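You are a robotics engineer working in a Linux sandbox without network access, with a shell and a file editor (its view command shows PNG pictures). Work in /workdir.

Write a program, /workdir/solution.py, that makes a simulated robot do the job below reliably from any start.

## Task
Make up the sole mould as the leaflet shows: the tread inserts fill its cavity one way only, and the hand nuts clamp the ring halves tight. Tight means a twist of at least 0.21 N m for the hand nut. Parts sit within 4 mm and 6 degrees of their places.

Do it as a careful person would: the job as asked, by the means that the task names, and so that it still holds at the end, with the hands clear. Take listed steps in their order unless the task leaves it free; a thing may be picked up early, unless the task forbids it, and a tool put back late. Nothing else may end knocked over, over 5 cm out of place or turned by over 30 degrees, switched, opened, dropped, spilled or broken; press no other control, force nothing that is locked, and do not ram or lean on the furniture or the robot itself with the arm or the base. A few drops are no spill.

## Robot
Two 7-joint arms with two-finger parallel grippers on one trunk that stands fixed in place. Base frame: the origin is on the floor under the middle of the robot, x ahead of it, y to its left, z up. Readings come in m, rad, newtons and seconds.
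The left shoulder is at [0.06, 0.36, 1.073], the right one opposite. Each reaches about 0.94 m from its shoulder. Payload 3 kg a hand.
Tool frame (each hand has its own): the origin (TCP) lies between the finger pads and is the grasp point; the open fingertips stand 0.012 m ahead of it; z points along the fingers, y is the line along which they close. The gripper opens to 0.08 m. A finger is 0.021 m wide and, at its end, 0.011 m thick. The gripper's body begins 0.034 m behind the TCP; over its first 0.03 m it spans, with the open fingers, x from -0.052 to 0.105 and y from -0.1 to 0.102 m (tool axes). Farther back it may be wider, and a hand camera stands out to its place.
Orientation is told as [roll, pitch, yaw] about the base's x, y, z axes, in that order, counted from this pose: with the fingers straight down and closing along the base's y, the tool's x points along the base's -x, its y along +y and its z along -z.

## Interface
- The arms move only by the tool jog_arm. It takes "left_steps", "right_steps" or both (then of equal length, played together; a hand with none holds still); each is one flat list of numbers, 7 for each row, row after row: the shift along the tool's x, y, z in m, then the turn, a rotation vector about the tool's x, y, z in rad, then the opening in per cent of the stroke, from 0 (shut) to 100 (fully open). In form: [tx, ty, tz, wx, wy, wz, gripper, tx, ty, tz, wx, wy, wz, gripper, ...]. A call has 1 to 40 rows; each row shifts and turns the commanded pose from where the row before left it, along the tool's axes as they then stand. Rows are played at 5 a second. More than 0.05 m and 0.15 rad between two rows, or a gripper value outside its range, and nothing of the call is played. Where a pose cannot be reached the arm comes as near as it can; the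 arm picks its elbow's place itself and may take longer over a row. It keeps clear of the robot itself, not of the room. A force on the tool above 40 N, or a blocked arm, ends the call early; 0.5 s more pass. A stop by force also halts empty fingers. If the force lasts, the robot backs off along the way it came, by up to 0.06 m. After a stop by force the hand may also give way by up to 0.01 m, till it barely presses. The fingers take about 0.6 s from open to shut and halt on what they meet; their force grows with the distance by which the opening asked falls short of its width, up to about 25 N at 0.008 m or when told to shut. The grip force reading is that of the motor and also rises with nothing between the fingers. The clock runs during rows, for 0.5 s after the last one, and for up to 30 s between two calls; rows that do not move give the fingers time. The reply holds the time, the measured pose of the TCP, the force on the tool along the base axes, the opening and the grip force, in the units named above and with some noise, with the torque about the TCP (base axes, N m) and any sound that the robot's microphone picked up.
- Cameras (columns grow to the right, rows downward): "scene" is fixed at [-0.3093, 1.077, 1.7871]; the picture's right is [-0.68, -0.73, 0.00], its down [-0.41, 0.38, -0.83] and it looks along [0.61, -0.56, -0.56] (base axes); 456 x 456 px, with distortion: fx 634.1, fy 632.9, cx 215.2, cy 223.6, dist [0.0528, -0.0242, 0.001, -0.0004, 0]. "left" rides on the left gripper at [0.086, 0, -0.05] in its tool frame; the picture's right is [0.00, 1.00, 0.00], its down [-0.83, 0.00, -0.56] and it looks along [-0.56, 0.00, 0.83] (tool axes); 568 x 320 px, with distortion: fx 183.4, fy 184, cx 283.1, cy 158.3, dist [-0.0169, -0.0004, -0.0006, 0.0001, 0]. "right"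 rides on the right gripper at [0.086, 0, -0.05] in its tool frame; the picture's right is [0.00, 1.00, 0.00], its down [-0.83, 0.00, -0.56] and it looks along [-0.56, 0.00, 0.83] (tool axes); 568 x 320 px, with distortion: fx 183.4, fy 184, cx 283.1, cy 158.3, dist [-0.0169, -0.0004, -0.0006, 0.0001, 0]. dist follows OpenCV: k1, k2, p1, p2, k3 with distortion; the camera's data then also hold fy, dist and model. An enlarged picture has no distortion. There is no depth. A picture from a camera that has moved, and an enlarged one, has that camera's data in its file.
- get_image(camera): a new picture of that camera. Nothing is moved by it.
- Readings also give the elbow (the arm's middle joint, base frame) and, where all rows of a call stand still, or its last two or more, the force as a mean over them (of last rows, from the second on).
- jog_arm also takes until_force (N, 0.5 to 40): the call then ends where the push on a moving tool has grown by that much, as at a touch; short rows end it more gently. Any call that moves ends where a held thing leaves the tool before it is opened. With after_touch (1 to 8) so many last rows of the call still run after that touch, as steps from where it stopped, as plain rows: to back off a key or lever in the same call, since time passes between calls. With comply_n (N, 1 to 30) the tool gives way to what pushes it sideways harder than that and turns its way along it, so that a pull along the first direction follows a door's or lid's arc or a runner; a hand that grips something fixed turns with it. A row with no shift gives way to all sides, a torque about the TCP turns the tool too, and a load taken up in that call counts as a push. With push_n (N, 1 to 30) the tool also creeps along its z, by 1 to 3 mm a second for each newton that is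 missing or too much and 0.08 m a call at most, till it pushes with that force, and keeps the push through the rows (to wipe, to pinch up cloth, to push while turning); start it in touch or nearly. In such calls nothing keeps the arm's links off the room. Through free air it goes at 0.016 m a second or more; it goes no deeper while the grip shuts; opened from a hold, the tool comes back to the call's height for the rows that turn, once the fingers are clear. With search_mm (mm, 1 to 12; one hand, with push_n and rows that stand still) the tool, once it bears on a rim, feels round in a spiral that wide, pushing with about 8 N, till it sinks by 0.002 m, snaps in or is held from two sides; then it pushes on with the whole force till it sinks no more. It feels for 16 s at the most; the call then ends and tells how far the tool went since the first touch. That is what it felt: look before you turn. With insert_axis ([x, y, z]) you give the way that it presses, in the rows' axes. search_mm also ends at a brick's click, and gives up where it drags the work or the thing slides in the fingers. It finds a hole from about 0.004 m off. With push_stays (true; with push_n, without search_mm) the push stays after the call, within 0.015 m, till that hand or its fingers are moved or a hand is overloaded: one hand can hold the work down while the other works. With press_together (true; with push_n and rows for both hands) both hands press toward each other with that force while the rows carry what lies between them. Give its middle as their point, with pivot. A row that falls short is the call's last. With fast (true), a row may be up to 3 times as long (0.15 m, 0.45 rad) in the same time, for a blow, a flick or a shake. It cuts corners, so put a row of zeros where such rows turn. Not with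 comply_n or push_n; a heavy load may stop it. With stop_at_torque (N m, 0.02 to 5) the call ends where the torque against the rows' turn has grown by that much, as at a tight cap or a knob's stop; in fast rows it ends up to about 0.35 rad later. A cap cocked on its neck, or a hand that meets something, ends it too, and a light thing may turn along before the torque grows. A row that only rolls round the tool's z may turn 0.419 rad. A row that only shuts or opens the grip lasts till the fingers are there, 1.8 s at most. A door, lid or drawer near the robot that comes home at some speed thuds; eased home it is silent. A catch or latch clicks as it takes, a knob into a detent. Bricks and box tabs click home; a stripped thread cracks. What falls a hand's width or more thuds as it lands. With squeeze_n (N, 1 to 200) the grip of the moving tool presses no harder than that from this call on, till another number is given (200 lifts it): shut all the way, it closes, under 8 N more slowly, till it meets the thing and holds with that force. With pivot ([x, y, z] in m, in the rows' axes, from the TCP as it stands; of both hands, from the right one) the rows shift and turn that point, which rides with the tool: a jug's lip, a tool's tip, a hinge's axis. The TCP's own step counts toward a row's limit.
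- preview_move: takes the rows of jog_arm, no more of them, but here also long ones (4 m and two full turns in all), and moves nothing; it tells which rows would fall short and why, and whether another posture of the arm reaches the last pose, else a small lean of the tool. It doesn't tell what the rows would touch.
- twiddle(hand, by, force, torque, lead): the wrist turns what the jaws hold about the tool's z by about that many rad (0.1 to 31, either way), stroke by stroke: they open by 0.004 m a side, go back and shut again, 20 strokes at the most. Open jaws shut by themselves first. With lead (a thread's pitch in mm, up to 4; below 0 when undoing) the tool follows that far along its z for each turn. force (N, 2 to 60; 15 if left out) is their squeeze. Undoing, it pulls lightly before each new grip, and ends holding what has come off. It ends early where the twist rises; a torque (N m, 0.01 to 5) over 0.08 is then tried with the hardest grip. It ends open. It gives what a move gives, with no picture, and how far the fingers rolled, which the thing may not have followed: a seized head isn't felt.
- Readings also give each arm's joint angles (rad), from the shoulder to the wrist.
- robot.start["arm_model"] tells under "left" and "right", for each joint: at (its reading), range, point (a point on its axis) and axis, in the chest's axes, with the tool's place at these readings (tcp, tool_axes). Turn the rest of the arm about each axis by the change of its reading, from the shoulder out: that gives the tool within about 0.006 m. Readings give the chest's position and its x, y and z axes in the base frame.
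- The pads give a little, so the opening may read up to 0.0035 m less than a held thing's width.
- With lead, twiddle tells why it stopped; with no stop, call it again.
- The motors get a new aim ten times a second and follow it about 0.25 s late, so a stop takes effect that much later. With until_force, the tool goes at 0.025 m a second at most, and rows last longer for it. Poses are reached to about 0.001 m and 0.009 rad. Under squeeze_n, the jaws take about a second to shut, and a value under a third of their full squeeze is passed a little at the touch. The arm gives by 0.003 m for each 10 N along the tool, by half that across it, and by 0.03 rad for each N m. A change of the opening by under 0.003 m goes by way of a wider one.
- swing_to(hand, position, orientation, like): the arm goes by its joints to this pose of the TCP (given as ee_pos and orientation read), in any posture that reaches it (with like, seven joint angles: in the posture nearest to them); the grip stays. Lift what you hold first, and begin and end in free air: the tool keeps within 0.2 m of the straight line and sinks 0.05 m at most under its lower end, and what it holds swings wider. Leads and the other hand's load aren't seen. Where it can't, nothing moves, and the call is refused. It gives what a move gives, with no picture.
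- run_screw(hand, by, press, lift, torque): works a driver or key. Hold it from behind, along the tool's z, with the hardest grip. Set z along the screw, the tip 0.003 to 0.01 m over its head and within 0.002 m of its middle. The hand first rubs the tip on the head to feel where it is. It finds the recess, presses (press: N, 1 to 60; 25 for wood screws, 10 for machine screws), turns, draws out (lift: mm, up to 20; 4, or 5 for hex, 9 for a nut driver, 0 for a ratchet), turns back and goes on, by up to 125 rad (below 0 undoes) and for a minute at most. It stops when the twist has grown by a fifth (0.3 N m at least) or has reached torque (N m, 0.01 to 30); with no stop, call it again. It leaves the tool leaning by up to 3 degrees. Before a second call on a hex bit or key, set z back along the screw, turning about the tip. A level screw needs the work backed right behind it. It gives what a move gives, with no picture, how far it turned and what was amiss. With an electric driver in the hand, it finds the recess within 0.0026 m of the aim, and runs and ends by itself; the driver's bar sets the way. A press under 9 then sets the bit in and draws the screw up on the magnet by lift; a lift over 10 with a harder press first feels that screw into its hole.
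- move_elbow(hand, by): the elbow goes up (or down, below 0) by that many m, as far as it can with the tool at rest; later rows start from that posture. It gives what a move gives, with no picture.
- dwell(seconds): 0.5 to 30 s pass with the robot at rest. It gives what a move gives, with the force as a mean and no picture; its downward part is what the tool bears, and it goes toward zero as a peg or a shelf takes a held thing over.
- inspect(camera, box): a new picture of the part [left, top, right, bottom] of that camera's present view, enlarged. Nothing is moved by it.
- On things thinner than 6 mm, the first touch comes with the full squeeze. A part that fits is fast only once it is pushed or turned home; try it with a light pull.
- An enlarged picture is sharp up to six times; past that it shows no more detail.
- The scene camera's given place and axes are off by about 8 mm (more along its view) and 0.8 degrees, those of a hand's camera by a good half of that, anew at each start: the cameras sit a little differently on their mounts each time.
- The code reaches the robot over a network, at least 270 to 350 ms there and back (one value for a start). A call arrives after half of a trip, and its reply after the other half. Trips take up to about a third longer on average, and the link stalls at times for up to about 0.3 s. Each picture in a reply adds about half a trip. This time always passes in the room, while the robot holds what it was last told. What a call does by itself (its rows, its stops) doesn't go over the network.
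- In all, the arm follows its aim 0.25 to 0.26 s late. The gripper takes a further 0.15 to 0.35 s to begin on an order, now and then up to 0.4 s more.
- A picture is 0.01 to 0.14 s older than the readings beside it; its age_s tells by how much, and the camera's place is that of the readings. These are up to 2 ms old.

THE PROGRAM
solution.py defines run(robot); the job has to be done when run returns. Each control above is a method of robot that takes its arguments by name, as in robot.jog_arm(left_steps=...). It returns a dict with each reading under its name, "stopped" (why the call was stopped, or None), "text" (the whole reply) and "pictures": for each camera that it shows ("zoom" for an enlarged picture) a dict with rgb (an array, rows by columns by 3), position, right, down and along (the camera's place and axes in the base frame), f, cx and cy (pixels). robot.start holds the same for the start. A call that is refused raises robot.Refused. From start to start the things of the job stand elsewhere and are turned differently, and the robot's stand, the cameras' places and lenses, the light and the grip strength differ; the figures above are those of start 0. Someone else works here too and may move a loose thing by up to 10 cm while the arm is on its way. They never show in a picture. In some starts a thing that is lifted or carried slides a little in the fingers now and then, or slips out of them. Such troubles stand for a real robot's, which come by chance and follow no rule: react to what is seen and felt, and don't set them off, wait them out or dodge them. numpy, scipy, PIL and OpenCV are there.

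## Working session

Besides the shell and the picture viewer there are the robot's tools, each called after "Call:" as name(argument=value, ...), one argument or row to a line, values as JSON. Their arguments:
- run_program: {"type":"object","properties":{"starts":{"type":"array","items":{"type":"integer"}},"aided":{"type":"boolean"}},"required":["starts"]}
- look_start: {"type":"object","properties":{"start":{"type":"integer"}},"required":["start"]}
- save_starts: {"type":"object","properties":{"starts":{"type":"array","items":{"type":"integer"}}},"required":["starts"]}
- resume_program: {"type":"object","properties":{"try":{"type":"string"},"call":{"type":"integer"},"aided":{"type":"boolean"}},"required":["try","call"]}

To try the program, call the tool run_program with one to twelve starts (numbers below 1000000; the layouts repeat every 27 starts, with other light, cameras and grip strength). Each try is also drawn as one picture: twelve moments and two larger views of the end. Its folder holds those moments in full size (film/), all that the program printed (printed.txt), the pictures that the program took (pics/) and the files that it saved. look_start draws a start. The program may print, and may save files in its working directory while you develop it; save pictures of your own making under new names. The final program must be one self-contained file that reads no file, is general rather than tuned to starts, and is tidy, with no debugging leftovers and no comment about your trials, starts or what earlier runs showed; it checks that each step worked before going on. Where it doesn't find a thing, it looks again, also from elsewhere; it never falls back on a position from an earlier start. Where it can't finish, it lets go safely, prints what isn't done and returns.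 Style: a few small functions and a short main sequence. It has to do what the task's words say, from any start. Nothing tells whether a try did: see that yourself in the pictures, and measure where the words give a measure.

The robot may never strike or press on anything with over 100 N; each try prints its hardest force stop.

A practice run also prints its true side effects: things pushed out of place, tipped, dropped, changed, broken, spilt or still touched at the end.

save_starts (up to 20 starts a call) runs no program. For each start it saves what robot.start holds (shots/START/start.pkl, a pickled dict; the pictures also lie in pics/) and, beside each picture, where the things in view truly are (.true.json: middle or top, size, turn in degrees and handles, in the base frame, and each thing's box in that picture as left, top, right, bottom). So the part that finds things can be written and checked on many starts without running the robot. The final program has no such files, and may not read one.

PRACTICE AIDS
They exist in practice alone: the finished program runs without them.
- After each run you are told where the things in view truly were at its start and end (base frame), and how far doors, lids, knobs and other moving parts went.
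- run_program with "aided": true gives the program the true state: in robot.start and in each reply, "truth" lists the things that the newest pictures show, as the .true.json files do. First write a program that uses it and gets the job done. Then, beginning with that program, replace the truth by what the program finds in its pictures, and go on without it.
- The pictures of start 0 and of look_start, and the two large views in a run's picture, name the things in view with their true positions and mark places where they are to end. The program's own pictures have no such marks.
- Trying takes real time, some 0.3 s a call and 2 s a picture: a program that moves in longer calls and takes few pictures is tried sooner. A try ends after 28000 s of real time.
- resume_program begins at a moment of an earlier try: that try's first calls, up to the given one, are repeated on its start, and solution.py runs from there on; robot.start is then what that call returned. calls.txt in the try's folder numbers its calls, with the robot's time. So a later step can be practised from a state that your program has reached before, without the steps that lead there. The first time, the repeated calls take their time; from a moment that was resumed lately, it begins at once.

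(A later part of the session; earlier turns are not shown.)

```bash
cd /workdir && cat build.sh && cat ed.py && cat src/a_geometry.py src/b_parts.py
```

```text
#!/bin/bash
cd /workdir; cat src/*.py > final.py; python3 lint.py final.py u; awk 'length>100{print "long line " FNR}' final.py
if [ "$1" = final ]; then cp final.py solution.py; else cat final.py tail.py $1 > solution.py; python3 lint.py solution.py; fi; wc -l final.py
A,B,C,D,E,F=['src/'+n+'.py' for n in ('a_geometry','b_parts','c_vision','d_arm','e_finding','f_handling')];T='tail.py'
def sub(f,a,b):
    s=open(f).read(); assert s.count(a)==1,(f,a,s.count(a)); open(f,'w').write(s.replace(a,b))
def func(f,name,new):
    """replace a top-level function (or method, if name starts with spaces)"""
    import re
    s=open(f).read(); ind=name[:len(name)-len(name.lstrip())]
    m=re.search(r'^'+ind+'def '+name.strip()+r'\(.*?\n(?=\n*(?:'+(ind+r'def |' if ind else '')+r'\S|\Z))',s,re.S|re.M); assert m,name
    open(f,'w').write(s[:m.start()]+new.lstrip('\n')+s[m.end():])
"""Make up the sole mould in the leaflet's order: inserts, size plug, pillars, ring halves, nuts.

Lengths are in metres, except in the tables of the parts' drawings, which are in millimetres.
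A pose is (x, y, z, roll, pitch, yaw) in the base frame.
"""
from collections import namedtuple

import cv2
import numpy as np
from scipy.interpolate import CubicSpline
from scipy.optimize import least_squares
from scipy.spatial.transform import Rotation

PI = np.pi
MM = 1e-3
UP = np.array([0.0, 0.0, 1.0])


# ---------------------------------------------------------------- geometry

def wrap(angle):
    return (angle + PI) % (2 * PI) - PI


def unit(vectors):
    return vectors / np.linalg.norm(vectors, axis=-1, keepdims=True)


def turn(pose):
    return Rotation.from_euler('xyz', pose[..., 3:]).as_matrix()


def place(pose, points):
    """Points of a thing's own frame in the base frame, for one pose or for many."""
    moved = np.asarray(points) @ np.swapaxes(turn(pose), -1, -2)
    return moved + (pose[:3] if pose.ndim == 1 else pose[:, None, :3])


def upright(position, yaw=0.0):
    return np.array([*position, 0, 0, yaw], float)


def raised(pose, height):
    return pose + (0, 0, height, 0, 0, 0)


def compose(outer, inner):
    """A pose that is given in the frame of another, in the base frame."""
    angles = Rotation.from_matrix(turn(outer) @ turn(inner)).as_euler('xyz')
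    return np.r_[place(outer, inner[:3]), angles]


def inverse(pose):
    back = turn(pose).T
    return np.r_[-back @ pose[:3], Rotation.from_matrix(back).as_euler('xyz')]


def tilt(pose):
    return np.arccos(min(turn(pose)[2, 2], 1))


def apart(first, second):
    """The level distance between two points or poses."""
    return np.linalg.norm(np.subtract(first[:2], second[:2]))


def area(points):
    """The area of the convex hull of these points, seen from above."""
    return cv2.contourArea(cv2.convexHull(np.float32(points[:, :2])))


def box(length, width):
    return np.array([(1, 1), (-1, 1), (-1, -1), (1, -1)]) * (length / 2, width / 2)


def polygon(across, sides=24, centre=(0, 0)):
    angles = (np.arange(sides) + 0.5) * 2 * PI / sides
    return np.c_[np.cos(angles), np.sin(angles)] * across / 2 / np.cos(PI / sides) + centre


def hole(across, centre):
    return polygon(across, centre=centre)[::-1]


def cut(corners, degrees, offset):
    """What is left of a polygon behind the line with this normal and offset."""
    depth = offset - corners @ (np.cos(np.radians(degrees)), np.sin(np.radians(degrees)))
    kept = []
    for p, q, a, b in zip(corners, np.roll(corners, -1, 0), depth, np.roll(depth, -1)):
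        kept += [p] * int(a >= 0) + ([p + (q - p) * a / (a - b)] if a * b < 0 else [])
    return np.array(kept)


def outline(corners, height, step):
    """Rows of (point, outward normal), evenly spread along a polygon that runs anticlockwise."""
    sides = np.roll(corners, -1, 0) - corners
    lengths = np.linalg.norm(sides, axis=1)
    ends = np.cumsum(lengths)
    along = np.arange(step / 2, ends[-1], step)
    i = np.searchsorted(ends, along)
    x, y = unit(sides[i]).T
    points = corners[i] + np.c_[x, y] * (along - ends[i] + lengths[i])[:, None]
    return np.c_[np.c_[points, 0 * x + height] * MM, y, -x, 0 * x]


# ---------------------------------------------------------------- the parts' drawings
# The mould's frame: origin in the middle of its top, x from heel to toe, y away from the robot.

CAVITY = [(-123.2, -0.6), (-113.7, -20.9), (-89.9, -30.4), (-67.8, -31.6), (-33.2, -32.0),
          (-22.7, -33.4), (-10.3, -35.2), (22.6, -40.5), (39.6, -39.4), (58.8, -37.2),
          (75.5, -32.3), (119.2, -2.0), (123.2, 13.3), (116.6, 28.6), (74.7, 44.5), (60.3, 45.7),
          (39.3, 44.3), (18.1, 41.2), (2.8, 35.1), (-22.4, 25.1), (-51.9, 28.7), (-68.4, 31.0),
          (-91.1, 30.3), (-113.5, 21.1)]
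CROSS_JOINTS = [(0, -200), (-7.84, -80.3), (8.08, -43.31), (-5.54, 8.22), (5.81, 44.17),
                (-6.53, 80.16), (0, 200)]           # normal and offset of the joints of the inserts
LONG_JOINT = (96.36, -1.81)
PILLAR_HOLES = [(-125, 60, -16), (-125, -60, -16), (125, 60, -16), (125, -60, -16)]
STUDS = [(-45, 56, 20), (-45, -56, 20)]             # where a nut's foot meets the thread
PLUG_HOLE = (-25.6, -0.1, 0)                        # in the waist insert's frame
RACK = [(x, 28, -12) for x in (-66, -22, 22, 66)]   # the pillars' feet, in the tray's frame
MOULD_SIZE = (330, 163.5)
BENCH, TRAY_TOP, MOULD_TOP = 0.740, 0.756, 0.770    # heights over the floor, in metres

# A tone weighs red, green and blue so that a thing is brighter than what lies round it.
TONES = dict(silver=(2, -1, 0), yellow=(2, -1, 0), blue=(-1, 0, 1.5), red=(1.5, -1, 0),
             black=(0, -1, 0), grey=(1, -2, 1))
Shape = namedtuple('Shape', 'colour edge')

# A part's origin is on its underside, below where it is gripped. There it has this width and so
# many sides. The TCP holds it at a height, and at yaws that leave the fingers room at its seat,
# into which it sinks by its depth. An insert goes down on a side that is still free.
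Part = namedtuple('Part', 'name colour edge width sides height yaws depth seat free',
                  defaults=(None, None))
ALONG, ACROSS = (PI / 2, -PI / 2), (0,)


def sole(inset):
    """The cavity's outline, drawn in by inset."""
    rim = np.array(CAVITY + CAVITY[:1])
    along = np.r_[0, np.cumsum(np.linalg.norm(np.diff(rim, axis=0), axis=1))]
    curve, steps = CubicSpline(along, rim, bc_type='periodic'), np.arange(0, along[-1], 2.0)
    return curve(steps) + inset * unit(curve(steps, 1))[:, ::-1] * (-1, 1)


def insert(name, colour, row, side, knob, width, sides, yaws, free):
    """An 8 mm plate with a knob on it."""
    (back, start), (front, end) = CROSS_JOINTS[row:row + 2]
    plate = cut(cut(sole(1.9), back + 180, -start - 0.55), front, end - 0.55)
    if side:
        plate = cut(plate, LONG_JOINT[0] + 90 * (1 + side), -side * LONG_JOINT[1] - 0.55)
    top = box(width - 1, 30) if sides == 2 else polygon(width - 1, sides)
    edge = np.r_[outline(plate - knob, 7.4, 2.5), outline(top, 20.6, 1.5)]
    return Part(name + ' insert', colour, edge, width * MM, sides, 0.0195, yaws, 0.01, (*knob, -10),
                np.r_[free, 0] * MM)


def ring_half(colour, side):
    """A 10 mm plate with a handle and three holes."""
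    inner = sole(2.6)
    inner = np.roll(inner, -inner[:, 0].argmin(), 0)
    toe = inner[:, 0].argmax()
    ends = [(-145, 0), (-145, 75.3 * side), (145, 75.3 * side), (145, 11.7)]
    plate = np.r_[ends, inner[toe::-1]] if side < 0 else np.r_[ends[::-1], inner[:toe:-1]]
    handle = (15, 61 * side)
    rims = [plate] + [hole(11.2, at[:2]) for at in PILLAR_HOLES + STUDS if at[1] * side > 0]
    edge = np.vstack([outline(rim - handle, 10, 5) for rim in rims])
    return Part(colour + ' ring half', colour, edge, 0.052, 2, 0.0215, ALONG[1:], 0.028,
                (*handle, 0))


def peg(name, colour, rims, length, width, height, yaw, depth):
    """A round part that stands upright; rims are the diameters of the circles on its top."""
    edge = np.vstack([outline(polygon(across), length, across / 14) for across in rims])
    return Part(name, colour, edge, width * MM, 24, height * MM, (yaw,), depth * MM)


MOULD = Shape('black', outline(box(*MOULD_SIZE), -2, 5))
TRAY = Shape('silver', outline(box(168.5, 109), 0, 4))
INSERTS = [insert('heel tip', 'silver', 0, 0, (-96.6, 1.35), 11, 2, ALONG, (3, 0)),
           insert('heel', 'yellow', 1, 0, (-62.6, -2.75), 11, 2, ALONG, (2.5, 0)),
           insert('waist', 'silver', 2, 0, (-2.6, -1.2), 11, 2, ALONG, (2.5, -0.3)),
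           insert('far toe', 'yellow', 5, 1, (97.4, 21.6), 15, 6, ALONG, (-2.5, -2)),
           insert('near toe', 'silver', 5, -1, (95.0, -5.2), 15, 6, ALONG, (-4, -1.5)),
           insert('far tread', 'silver', 4, 1, (62.3, 25.0), 15, 4, ACROSS, (-2.5, -2)),
           insert('near tread', 'yellow', 4, -1, (62.5, -14.1), 15, 4, ACROSS, (-3, -1)),
           insert('far ball', 'yellow', 3, 1, (26.1, 20.3), 16, 24, ACROSS, (0, -3)),
           insert('near ball', 'silver', 3, -1, (26.65, -19.2), 16, 24, ACROSS, (0, -0.5))]
WAIST = INSERTS[2]
RINGS = BLUE_RING, RED_RING = ring_half('blue', -1), ring_half('red', 1)
PLUG = peg('size plug', 'blue', [13.4], 21.6, 13, 25, PI, 8)
PILLAR = peg('guide pillar', 'silver', [6.4], 38, 9, 34, 0.2 - PI / 2, 16)
NUT = peg('hand nut', 'black', [29.4, 13], 20, 29, 21, PI, 8)
```

```bash
cd /workdir && cat src/c_vision.py src/d_arm.py
```

```text
# ---------------------------------------------------------------- seeing

MAT = np.array([110.0, 140.0, 118.0])               # the mat's colour in a balanced picture
FLAT = [0, 1, 5]                                    # the components of a pose that slide on a table
NEARBY = (0.005, 0.005, 0, 0, 0, 0.1)               # how far a pose may be off after a first look
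RANDOM = np.random.default_rng(0)


def balance(rgb):
    """The gains that give the green mat its usual colour."""
    r, g, b = np.moveaxis(rgb.astype(float), 2, 0)
    mat = rgb[(g > 1.03 * r) & (g > 1.06 * b) & (b > 0.6 * g)]
    return MAT / np.median(mat, axis=0) if len(mat) > 1000 else np.ones(3)


class View:
    """A picture, free of distortion, with the place and the axes of its camera."""

    def __init__(self, picture, mount, gain):
        self.lens = np.array([[picture['f'], 0, picture['cx'] - 0.5],
                              [0, picture.get('fy', picture['f']), picture['cy'] - 0.5], [0, 0, 1]])
        self.rgb = np.float32(np.minimum(picture['rgb'] * gain, 255 * np.min(gain)))
        if 'dist' in picture:
            self.rgb = cv2.undistort(self.rgb, self.lens, np.array(picture['dist']))
        self.rgb = cv2.GaussianBlur(self.rgb, (0, 0), 0.7)
        axes = np.column_stack([picture['right'], picture['down'], picture['along']])
        self.told = np.array(picture['position']), Rotation.from_matrix(axes).as_matrix()
        self.remount(mount)

    def remount(self, mount):
        """Allow for how the camera really sits on the hand."""
        position, axes = self.told
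        self.position = position + axes @ mount[:3]
        self.axes = axes @ Rotation.from_rotvec(mount[3:]).as_matrix()

    def project(self, points):
        seen = (points - self.position) @ (self.axes @ self.lens.T)
        return seen[..., :2] / np.maximum(seen[..., 2:], 1e-3)

    def ground(self, pixels, height):
        """The points at this height that the pixels show."""
        rays = np.c_[pixels, np.ones(len(pixels))] @ np.linalg.inv(self.axes @ self.lens.T)
        return self.position + rays * (height - self.position[2]) / np.minimum(rays[:, 2:], -1e-3)

    def tone(self, colour):
        return self.rgb @ np.float32(TONES[colour])

    def mask(self, colour):
        r, g, b = np.moveaxis(self.rgb, 2, 0) + 1
        return {'mat': lambda: (g > 1.1 * r) & (g > 1.05 * b) & (b > 0.6 * g),
                'yellow': lambda: (b < 0.7 * g) & (r > 0.95 * g) & (r < 1.8 * g) & (r > 60),
                'silver': lambda: (r > 0.92 * g) & (b > 0.8 * g) & (b < 1.25 * g) & (g > 110),
                'blue': lambda: (b > 1.8 * r) & (b > 1.25 * g) & (b > 50),
                'red': lambda: (r > 2.2 * g) & (r > 50),
                'black': lambda: (g < 105) & (g < 1.12 * r) & (b < 1.4 * g) & (r < 1.4 * g),
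                }[colour]().astype(np.uint8)

    def patches(self, shape, height):
        """The outlines, at this height, of the patches with about a shape's colour and size."""
        mask = cv2.morphologyEx(self.mask(shape.colour), cv2.MORPH_OPEN, np.ones((2, 2)))
        contours, _ = cv2.findContours(mask, cv2.RETR_EXTERNAL, cv2.CHAIN_APPROX_NONE)
        rims = [self.ground(contour[:, 0], height) for contour in contours]
        misfits = [abs(np.log(area(rim) / area(shape.edge) + 1e-6)) for rim in rims]
        return [rims[i] for i in np.argsort(misfits)
                if misfits[i] < 1 and 0.57 < rims[i][:, 0].mean() < 1.0]


def sample(image, pixels):
    """The image's values at pixels of any place; not a number outside it."""
    flat = np.float32(pixels).reshape(-1, pixels.shape[-2], 2)
    values = cv2.remap(image, flat, None, cv2.INTER_LINEAR, borderValue=np.nan)
    return values.reshape(pixels.shape[:-1])


def contrast(view, shape, poses, gap):
    """For each pose and outline point: how clearly (-1 to 1) the tone falls across the outline."""
    points, normals = shape.edge[:, :3], shape.edge[:, 3:]
    tone = view.tone(shape.colour)
    inside, outside = (sample(tone, view.project(place(poses, points + normals * side)))
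                       for side in (-gap, gap))
    return np.nan_to_num(np.tanh((inside - outside) / 30))


def search(views, shape, pose, spread, count=2000, gap=0.003):
    """The pose, within spread of this one, in which the outline fits best: sift and narrow down."""
    spread = np.array(spread, float)
    middle = np.r_[shape.edge[:, :2].mean(0), 0]
    shape = Shape(shape.colour, shape.edge - np.r_[middle, 0, 0, 0])
    size = np.linalg.norm(shape.edge[:, :2], axis=1).mean()
    poses = compose(pose, upright(middle)) + RANDOM.uniform(-1, 1, (count, 6)) * spread
    for gap in np.geomspace(gap, 0.0008, 5):
        chunks = np.array_split(poses, len(poses) // 5000 + 1)
        scores = np.concatenate([sum(contrast(view, shape, chunk, gap).mean(1) for view in views)
                                 for chunk in chunks])
        best = poses[np.argsort(-scores)[:count // 40]]
        step = np.minimum(gap / 2 / np.array([1, 1, 1, size, size, size]), spread / 2)
        poses = np.r_[best, np.repeat(best, 20, 0) + RANDOM.normal(size=(20 * len(best), 6)) * step]
    return compose(best[0], upright(-middle))


def edges(view, shape, pose, reach, wanted=True):
    """The outline points that have an edge within reach, with that edge's pixel and normal."""
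    points, normals = shape.edge[:, :3], shape.edge[:, 3:]
    pixels = view.project(place(pose, points))
    along = view.project(place(pose, points + np.cross(UP, normals) * MM)) - pixels
    across = unit(along + 1e-9)[:, ::-1] * (-1, 1)
    span = max(2, round(np.median(np.linalg.norm(along, axis=1)) * reach / MM))
    steps, tone = np.arange(-span - 0.75, span + 1, 0.5), view.tone(shape.colour)
    profile = sample(tone, pixels[:, None] + across[:, None] * steps[:, None])
    fall = np.nan_to_num(profile[:, :-3] - profile[:, 3:])
    peak = fall.argmax(1).clip(1, fall.shape[1] - 2)
    a, b, c = (fall[np.arange(len(fall)), peak + k] for k in (-1, 0, 1))
    offset = steps[peak] + 0.75 + 0.25 * (a - c) / np.minimum(a - 2 * b + c, -1e-3)
    pixels = pixels + across * offset[:, None]
    slant = np.subtract(*sample(tone, pixels + 2 * unit(along + 1e-9) * [[[1]], [[-1]]]))
    good = wanted & (b > 6) & (b >= a) & (b >= c) & (abs(slant) < 0.7 * b)
    return points[good], pixels[good], across[good]


def misses(view, pose, found):
    """How far (mm) the outline points, in this pose, lie from the edges found for them."""
    points, pixels, across = found
    points = place(pose, points)
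    scale = (points - view.position) @ view.axes[:, 2] / view.lens[0, 0] / MM
    return ((view.project(points) - pixels) * across).sum(1) * scale


def fit(views, shape, pose, free=FLAT, reaches=(0.002, 0.001)):
    """The pose refined in its free components, and the share of the outline that bears it out."""
    pose, free = pose.copy(), list(free)
    bounds = (pose + np.outer((-1, 1), (0.02, 0.02, 0.02, 0.3, 0.3, 0.3)))[:, free]
    for reach in reaches:
        found = [edges(view, shape, pose, reach) for view in views]

        def residuals(values):
            pose[free] = values
            return np.concatenate([misses(view, pose, each) for view, each in zip(views, found)])
        if len(residuals(pose[free])) < 12:
            return pose, 0.0
        left = residuals(least_squares(residuals, pose[free], bounds=bounds, loss='cauchy',
                                       f_scale=0.3, x_scale='jac', max_nfev=20).x)
    return pose, (abs(left) < 0.7).sum() / len(shape.edge) / len(views)


def locate(views, shape, pose, spread=NEARBY, count=500, free=FLAT):
    """The shape's pose within spread of this one, and the share of its outline that is seen."""
    pose, _ = fit(views, shape, search(views, shape, pose, spread, count), free)
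    return pose, np.mean([fit([view], shape, pose, (0, 1), [0.001])[1] for view in views])


def coloured(view, shape, pose):
    """The share of the band just inside the outline that has the shape's colour."""
    band = place(pose, shape.edge[:, :3] - shape.edge[:, 3:] * 0.002)
    return np.nan_to_num(sample(np.float32(view.mask(shape.colour)), view.project(band))).mean()


def lay_over(shape, point, yaw):
    """The pose that puts the middle of a shape's outline over a point."""
    return compose(upright(point, yaw), upright([*-shape.edge[:, :2].mean(0), 0]))


def silhouette(view, mould, reach):
    """The edges of those sides of the mould that stand out against the mat."""
    points, normals = place(mould, MOULD.edge[:, :3]), MOULD.edge[:, 3:] @ turn(mould).T
    beyond = view.project(points + normals * (reach + 0.002))
    on_mat = sample(np.float32(view.mask('mat')), beyond) > 0.5
    facing_away = ((points - view.position) * normals).sum(1) > 0
    return edges(view, MOULD, mould, reach, on_mat & facing_away)


def adjust(views, mould):
    """The mould's pose and the camera's mounting that explain these views, and the typical miss.

    Each view may shift a little, since the hand's position is read with noise.
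    """
    def residuals(values):
        mould[FLAT], shifts = values[6:9], values[9:].reshape(-1, 3)
        for view, shift in zip(views, shifts):
            view.remount(values[:6])
            view.position = view.position + shift
        return np.concatenate([misses(view, mould, each) for view, each in zip(views, found)]
                              + [shifts.ravel() / MM / 2])

    mould, values = mould.copy(), np.r_[np.zeros(6), mould[FLAT], np.zeros(3 * len(views))]
    for reach in (0.012, 0.005, 0.002):
        found = [silhouette(view, mould, reach) for view in views]
        values = least_squares(residuals, values, loss='soft_l1', f_scale=reach / MM / 5,
                               x_scale='jac', max_nfev=20).x
        miss = np.median(abs(residuals(values)))
    return mould, values[:6], miss


# ---------------------------------------------------------------- the arms

CAMERA = np.array([0.086, 0.0, -0.05])              # its place and its axes in the tool frame
CAMERA_AXES = np.array([[0, -0.827, -0.562], [1, 0, 0], [0, -0.562, 0.827]])
CLEAR = 0.845                                       # a hand this high passes over everything
POSTURE = [0, 0.4, 0, 1.9, 0, 0.85, -1.7]           # joint angles that are far from their ends


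class Trouble(Exception):
    """A step went wrong in a way that another try may mend."""


class Unfinished(Exception):
    """The job can't go on."""


def tool_axes(pose):
    return turn(pose) * (-1, 1, -1)


class Arm:
    """An arm with its gripper and camera. Pitch leans the hand so that its camera's side rises."""

    def __init__(self, robot, side):
        self.robot, self.side, self.sign = robot, side, 1 if side == 'left' else -1
        self.shoulder = np.array([0.06, 0.36 * self.sign, 1.073])
        self.opening, self.holding, self.grip = 0.08, False, np.zeros(6)
        self.blocked = []                           # poses that the fingers could not get down to
        self.mount, self.mould = np.zeros(6), None
        self.whole = robot.start['pictures'][side]
        self.read(robot.start)

    def read(self, reply):
        self.pose = self.unwound(np.r_[reply[self.side + '_ee_pos'],
                                       reply[self.side + '_orientation']])
        self.width = reply[self.side + '_gripper_width']
        self.joints = reply[self.side + '_joint angles']
        return reply.get('stopped') or ''

    def easy_yaw(self, pose):
        """The yaw that puts the wrist's roll in the middle of its range."""
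        x, y = pose[:2] - self.shoulder[:2]
        return np.arctan2(y, x) - self.sign * PI / 4

    def unwound(self, pose):
        return np.r_[pose[:5], self.easy_yaw(pose) + wrap(pose[5] - self.easy_yaw(pose))]

    def overstretch(self, pose):
        """How much farther than the arm's length a pose needs the wrist to be."""
        fingers = tool_axes(pose)[:, 2]
        wrist = pose[:3] - 0.207 * fingers - self.shoulder
        stretch = np.hypot(wrist @ fingers, np.linalg.norm(np.cross(wrist, fingers)) - 0.088)
        return max(stretch - 0.714, 0)

    def shortfall(self, pose):
        """How far a pose lies beyond the arm's reach and the wrist's roll; zero within them."""
        return self.overstretch(pose) + max(abs(wrap(pose[5] - self.easy_yaw(pose))) - 2.76, 0)

    def jog(self, rows, **options):
        """Play rows of shifts and turns. Tell whether a stop that the options ask for came."""
        rows = np.c_[rows, np.full(len(rows), self.opening / 0.0008)]
        for first in range(0, len(rows), 40):
            steps = {self.side + '_steps': rows[first:first + 40].ravel().tolist()}
            stop = self.read(self.robot.jog_arm(**steps, **options))
            if self.holding and (self.width < 0.005 or 'left the tool' in stop):
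                self.holding = False
                raise Trouble('it slipped out of the fingers')
            if stop and not options:
                raise Trouble(stop)
            if stop:
                return True
        return False

    def line_to(self, goal, step):
        change = self.unwound(goal) - self.pose
        count = int(max(np.linalg.norm(change[:3]) / step, np.linalg.norm(change[3:]) / 0.13)) + 1
        return np.linspace(self.pose, self.pose + change, count + 1)

    def follow(self, path, **options):
        axes = tool_axes(path)
        back = np.swapaxes(axes[:-1], 1, 2)
        shifts = (back @ np.diff(path[:, :3], axis=0)[..., None])[..., 0]
        turns = Rotation.from_matrix(back @ axes[1:]).as_rotvec()
        return self.jog(np.c_[shifts, turns], **options)

    def go(self, goal, step=0.03, **options):
        return self.follow(self.line_to(goal, step), **options)

    def travel(self, goal):
        """Up, across and down to a pose; tell whether the hand got there.

        The way across bends inward where the arm is too short.
        """
        if self.pose[2] < CLEAR - 0.005:
            self.go(raised(self.pose, CLEAR - self.pose[2]))
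        path = self.line_to(raised(goal, max(CLEAR - goal[2], 0)), 0.025)
        for pose in path[1:-1]:
            pose[:2] += unit(self.shoulder[:2] - pose[:2]) * 1.3 * self.overstretch(pose)
        self.follow(path)
        self.go(goal)
        return np.linalg.norm((self.unwound(goal) - self.pose) * (1, 1, 1, 0.1, 0.1, 0.1)) < 0.007

    def feel(self, shift, force):
        """Creep along a shift. Tell whether something was met on the way."""
        return self.go(self.pose + np.r_[shift, 0, 0, 0], MM, until_force=force)

    def line_up(self, goal):
        """Come down to a pose from straight above, judging the line by several readings."""
        miss = goal[:2] - self.pose[:2]
        for _ in range(3):
            self.go(np.r_[self.pose[:2] + miss, raised(goal, 0.012)[2:]])
            line = []
            for height in (0.008, 0.004, 0):
                self.go(raised(self.pose, goal[2] + height - self.pose[2]), until_force=5)
                line.append(self.pose[:2])
            miss = goal[:2] - np.mean(line, axis=0)
            if np.linalg.norm(miss) < 0.0007:
                break

    def press(self, force, **options):
        """Push straight down, giving way as the options say."""
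        down = (tool_axes(self.pose).T @ -UP).tolist()
        self.jog(np.zeros((12, 6)), push_n=force, insert_axis=down, **options)

    def set_fingers(self, opening):
        self.opening, self.holding = min(opening, 0.08), False
        self.jog(np.zeros((1, 6)))

    def aim(self, point, height, least_lean=0.2, yaw=PI):
        """Put the camera this high above a point, leaning the hand as far as the reach demands."""
        for lean in np.arange(least_lean, 0.65, 0.05):
            pose = np.array([0, 0, 0, 0, lean, -self.sign * yaw], float)
            pose[:3] = point[:3] + UP * height - tool_axes(pose) @ CAMERA
            if not self.overstretch(pose):
                break
        self.travel(pose)

    def look(self, point=None, radius=0.045):
        """A whole picture, or an enlarged one of what lies round a point."""
        if point is None:
            picture = self.whole = self.robot.get_image(camera=self.side)['pictures'][self.side]
        else:
            seen = (tool_axes(self.pose).T @ (point[:3] - self.pose[:3]) - CAMERA) @ CAMERA_AXES
            scale, size = self.whole['f'] / seen[2], np.array(self.whole['rgb'].shape[1::-1])
            half = size * min(radius * scale / size[1], 0.5)
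            middle = np.clip(size / 2 + seen[:2] * scale, half, size - half)
            window = np.r_[middle - half, middle + half].round().astype(int).tolist()
            picture = self.robot.inspect(camera=self.side, box=window)['pictures']['zoom']
        self.pose[:3] = picture['position'] - tool_axes(self.pose) @ CAMERA
        return View(picture, self.mount, balance(self.whole['rgb']))

    def park(self):
        """Move out of the way, and swing into a plain posture if the arm has wound itself up."""
        rest, self.opening = upright([0.64, 0.47 * self.sign, 1], -self.sign * PI / 2), 0.08
        if apart(self.pose, rest) < 0.01:
            return
        self.go(raised(self.pose, max(CLEAR + 0.08 - self.pose[2], 0)))
        if not self.travel(rest) or self.wound_up():
            self.read(self.robot.swing_to(hand=self.side, position=rest[:3].tolist(),
                                          orientation=rest[3:].tolist(), like=POSTURE))

    def wound_up(self):
        return max(np.abs(self.joints)[[0, 2, 4]]) > 1.8 or self.joints[5] < 0
```

```bash
cd /workdir && cat src/e_finding.py
```

```text
# ---------------------------------------------------------------- finding things

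LEFT, MIDDLE, RIGHT = (0.75, 0.31), (0.72, 0.0), (0.69, -0.31)
FAR_LEFT, FAR_RIGHT = (0.84, 0.1), (0.82, -0.28)
# Views of the mould: the camera's place ahead of it, to the arm's side and above it; lean and yaw.
MOULD_VIEWS = [(0, 0.12, 0.2, 0.4, PI), (0, -0.12, 0.2, 0.5, PI),
               (0.045, -0.095, 0.21, 0.3, PI + 0.8), (0.11, -0.07, 0.165, 0, PI),
               (0.11, 0.12, 0.165, 0, PI), (0, 0.11, 0.165, 0, PI / 2),
               (0, 0.08, 0.27, 0.3, PI / 2), (-0.06, 0.1, 0.19, 0.3, 0),
               (-0.11, -0.11, 0.165, 0, 0), (-0.07, -0.09, 0.165, 0, -0.9)]


def lookouts(arm, first):
    """Places to look at in turn: the first, then the others on the arm's side, nearest first."""
    zones = [zone for zone in (LEFT, MIDDLE, RIGHT, FAR_LEFT, FAR_RIGHT)
             if zone[1] * arm.sign > -0.2 and zone != first]
    zones.sort(key=lambda zone: apart(zone, first))
    return [np.array([*zone, BENCH]) for zone in [first] + zones]


def find_mould(arm):
    """Look at the mould from several sides, which also shows how the camera sits on the hand."""
    rough = MOULD._replace(colour='grey')
    for lookout in lookouts(arm, MIDDLE):
        arm.aim(lookout, 0.39, 0.45)
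        view = arm.look()
        pose = search([view], rough, upright([*lookout[:2], MOULD_TOP], -PI / 2),
                      (0.1, 0.1, 0.015, 0, 0, 0.2), 8000, 0.008)
        if contrast(view, rough, pose[None], 0.003).mean() < 0.4:
            continue
        pose[2], views = MOULD_TOP, []
        for ahead, aside, *stance in MOULD_VIEWS:
            arm.aim(pose[:3] + (ahead, aside * arm.sign, 0), *stance)
            views.append(arm.look())
        mould, mount, miss = adjust(views, pose)
        if miss < 0.4:
            arm.mould, arm.mount = mould, mount
            return
    raise Unfinished('the mould was not found')


def on_mould(arm, millimetres):
    return compose(arm.mould, upright(np.multiply(millimetres, MM)))


def inside_mould(arm, points):
    """How far inside the mould's outline points lie; below zero outside it."""
    local = place(inverse(arm.mould), points)[..., :2]
    return (np.multiply(MOULD_SIZE, MM / 2) - abs(local)).min(-1)


def radius(part):
    return max(0.5 * np.ptp(part.edge[:, 0]) - 0.02, 0.045)


def rivals(part):
    """The other parts for which an insert might be taken."""
    return [other for other in INSERTS
            if part in INSERTS and other.colour == part.colour and other is not part]


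def examine_plate(arm, part, guess):
    """The pose of an insert or ring half on the bench, unless what lies there is another part."""
    middle = place(guess, part.edge[:, :3].mean(0) * (1, 1, 0))
    view = arm.look(middle, radius(part))

    def match(shape):
        return locate([view], shape, lay_over(shape, middle, 0), (0.01, 0.01, 0, 0, 0, PI), 4000,
                      FLAT + [2])
    pose, share = match(part)
    on_bench = abs(pose[2] - BENCH) < 0.015
    if share > 0.5 and on_bench and all(match(other)[1] < share for other in rivals(part)):
        return upright(view.ground(view.project(pose[None, :3]), BENCH)[0], pose[5])


def lettering(view, plug):
    """The yaw of the number on the plug's top."""
    grid = np.mgrid[-6:6:0.2, -6:6:0.2].reshape(2, -1).T * MM
    grid = grid[np.linalg.norm(grid, axis=1) < 0.0058]
    points = plug[:3] + np.c_[grid, np.full(len(grid), PLUG.edge[0, 2])]
    red = sample(view.rgb[..., 0].copy(), view.project(points)[None])[0]
    x, y = np.linalg.eigh(np.cov(grid[red >= (red.max() + np.median(red)) / 2].T))[1][:, 1]
    return np.arctan2(y, x) % PI - PI


def examine_peg(arm, part, guess):
    """The pose of an upright round part, from straight above, or None if it isn't there."""
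    top = raised(guess, part.edge[0, 2])
    arm.aim(top, 0.14)
    view = arm.look(top, 0.03)
    off = 0.003 if part is PILLAR else 0.012
    pose, share = locate([view], part, guess, (off, off, 0, 0, 0, 0), 2000, (0, 1))
    if share > 0.55:
        return upright(pose[:3], lettering(view, pose) if part is PLUG else guess[5])


def rack(view):
    """The places in the tray's rack that still hold a pillar."""
    for patch in view.patches(TRAY, TRAY_TOP):
        tray, share = locate([view], TRAY, upright(patch.mean(0), -PI / 2),
                             (0.015, 0.015, 0, 0, 0, 0.2), 4000)
        if share > 0.4:
            return [compose(tray, upright(np.multiply(foot, MM))) for foot in RACK]
    return []


def guesses(arm, part):
    """Where, off the mould, a whole picture suggests that the part may be."""
    view = arm.look()
    if part is PILLAR:
        return rack(view)
    level, top = (BENCH, 0.008) if part.seat else (TRAY_TOP, 0.018)
    middles = [patch.mean(0) - UP * top for patch in view.patches(part, level + top)]
    return [lay_over(part, middle, -PI / 2) for middle in middles if inside_mould(arm, middle) < 0]


def find(arm, part, zone, trail):
    """The part's pose: look where the hand may have left it, then in its zone and the others."""
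    arm.opening = 0.08
    for spot in [] if part is PILLAR else trail:
        pose = look_near(arm, part, spot)
        if pose is not None:
            return pose
    for lookout in lookouts(arm, zone):
        arm.aim(lookout, *((0.36, 0.4) if part.seat else (0.25, 0.3)))
        for guess in guesses(arm, part):
            pose = (examine_plate if part.seat else examine_peg)(arm, part, guess)
            if pose is not None:
                return pose


def free_spot(arm):
    """A place on the mat, in easy reach, that has room for an insert."""
    arm.aim(np.array([*LEFT, BENCH]), 0.36, 0.4)
    view = arm.look()
    x, y = np.mgrid[0.58:0.86:0.002, 0.15:0.53:0.002]
    grid = np.stack([x, y, np.full_like(x, BENCH)], -1)
    taken = np.uint8(~(sample(np.float32(view.mask('mat')), view.project(grid)) > 0.5))
    room = cv2.distanceTransform(1 - cv2.morphologyEx(taken, cv2.MORPH_OPEN, np.ones((7, 7))),
                                 cv2.DIST_L2, 3)
    merit = np.minimum(room * 0.002, 0.06) - 0.15 * np.hypot(2 * (x - 0.7), y - 0.32)
    return grid.reshape(-1, 3)[merit.argmax()]


def stereo(arm, point, size):
    """Two enlarged pictures from above, one from each side of a point."""
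    views, arm.opening = [], 0.08
    for aside in (0.05, -0.05):
        arm.aim(np.array([point[0], point[1] + aside, MOULD_TOP]), 0.17)
        views.append(arm.look(point, size))
    return views


def best_of(fits):
    return max(fits, key=lambda pose_and_share: pose_and_share[1])


def settle(views, part, pose):
    """A part's pose close to this one, level or not, and the share of its outline that is seen."""
    slant = 0.25 if part in INSERTS else 0.05 if part.seat else 0
    return locate(views, part, pose, (0.005, 0.005, 0.005, slant, slant, 0.1), 3000,
                  range(6 if part.seat else 3))


def look_near(arm, part, spot):
    """The pose of a part that has come to rest near this pose, or None if it isn't there."""
    def attempt(shape, position, across, height):
        return settle(views, shape, search(views, shape, upright(position, spot[5]),
                                           (across, across, height, slant, slant, spin), 8000))

    def closely(shape):
        return best_of([attempt(shape, position, 0.006, 0.004) for _ in range(4)])
    views = stereo(arm, spot, radius(part) + 0.035)
    slant, spin = (0.3, PI) if part in INSERTS else (0.1, 0.4) if part.seat else (0, 0)
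    rough = best_of([settle(views, part, spot)]
                    + [attempt(part, spot[:3] + (x, y, 0), 0.015, 0.023)
                       for x in (-0.028, 0, 0.028) for y in (-0.028, 0, 0.028)])
    position = rough[0][:3]
    pose, share = best_of([rough, closely(part)])
    if share < 0.55 or any(closely(other)[1] > share for other in rivals(part)):
        return None
    if not part.seat:
        return examine_peg(arm, part, pose)
    flat = tilt(pose) < 0.07 and pose[2] < BENCH + 0.005
    return upright((*pose[:2], BENCH), pose[5]) if flat else pose


def sits(arm, part, seat):
    """Whether the part is seen down in its seat."""
    if not part.seat:
        pose = examine_peg(arm, part, seat)
        return pose is not None and apart(pose, seat) < 0.004
    views = stereo(arm, seat, radius(part))
    pose, share = settle(views, part, seat)
    level = locate(views, part, seat, (0.005, 0.005, 0.003, 0, 0, 0.1), 1500, FLAT + [2])
    if level[1] > share - 0.05:
        pose, share = level
    seen = share > 0.45 and max(coloured(view, part, pose) for view in views) > 0.6
    down = pose[2] < seat[2] + 0.005 and tilt(pose) < 0.09
    return seen and down and apart(pose, seat) < (0.0033 if part in INSERTS else 0.004)
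```

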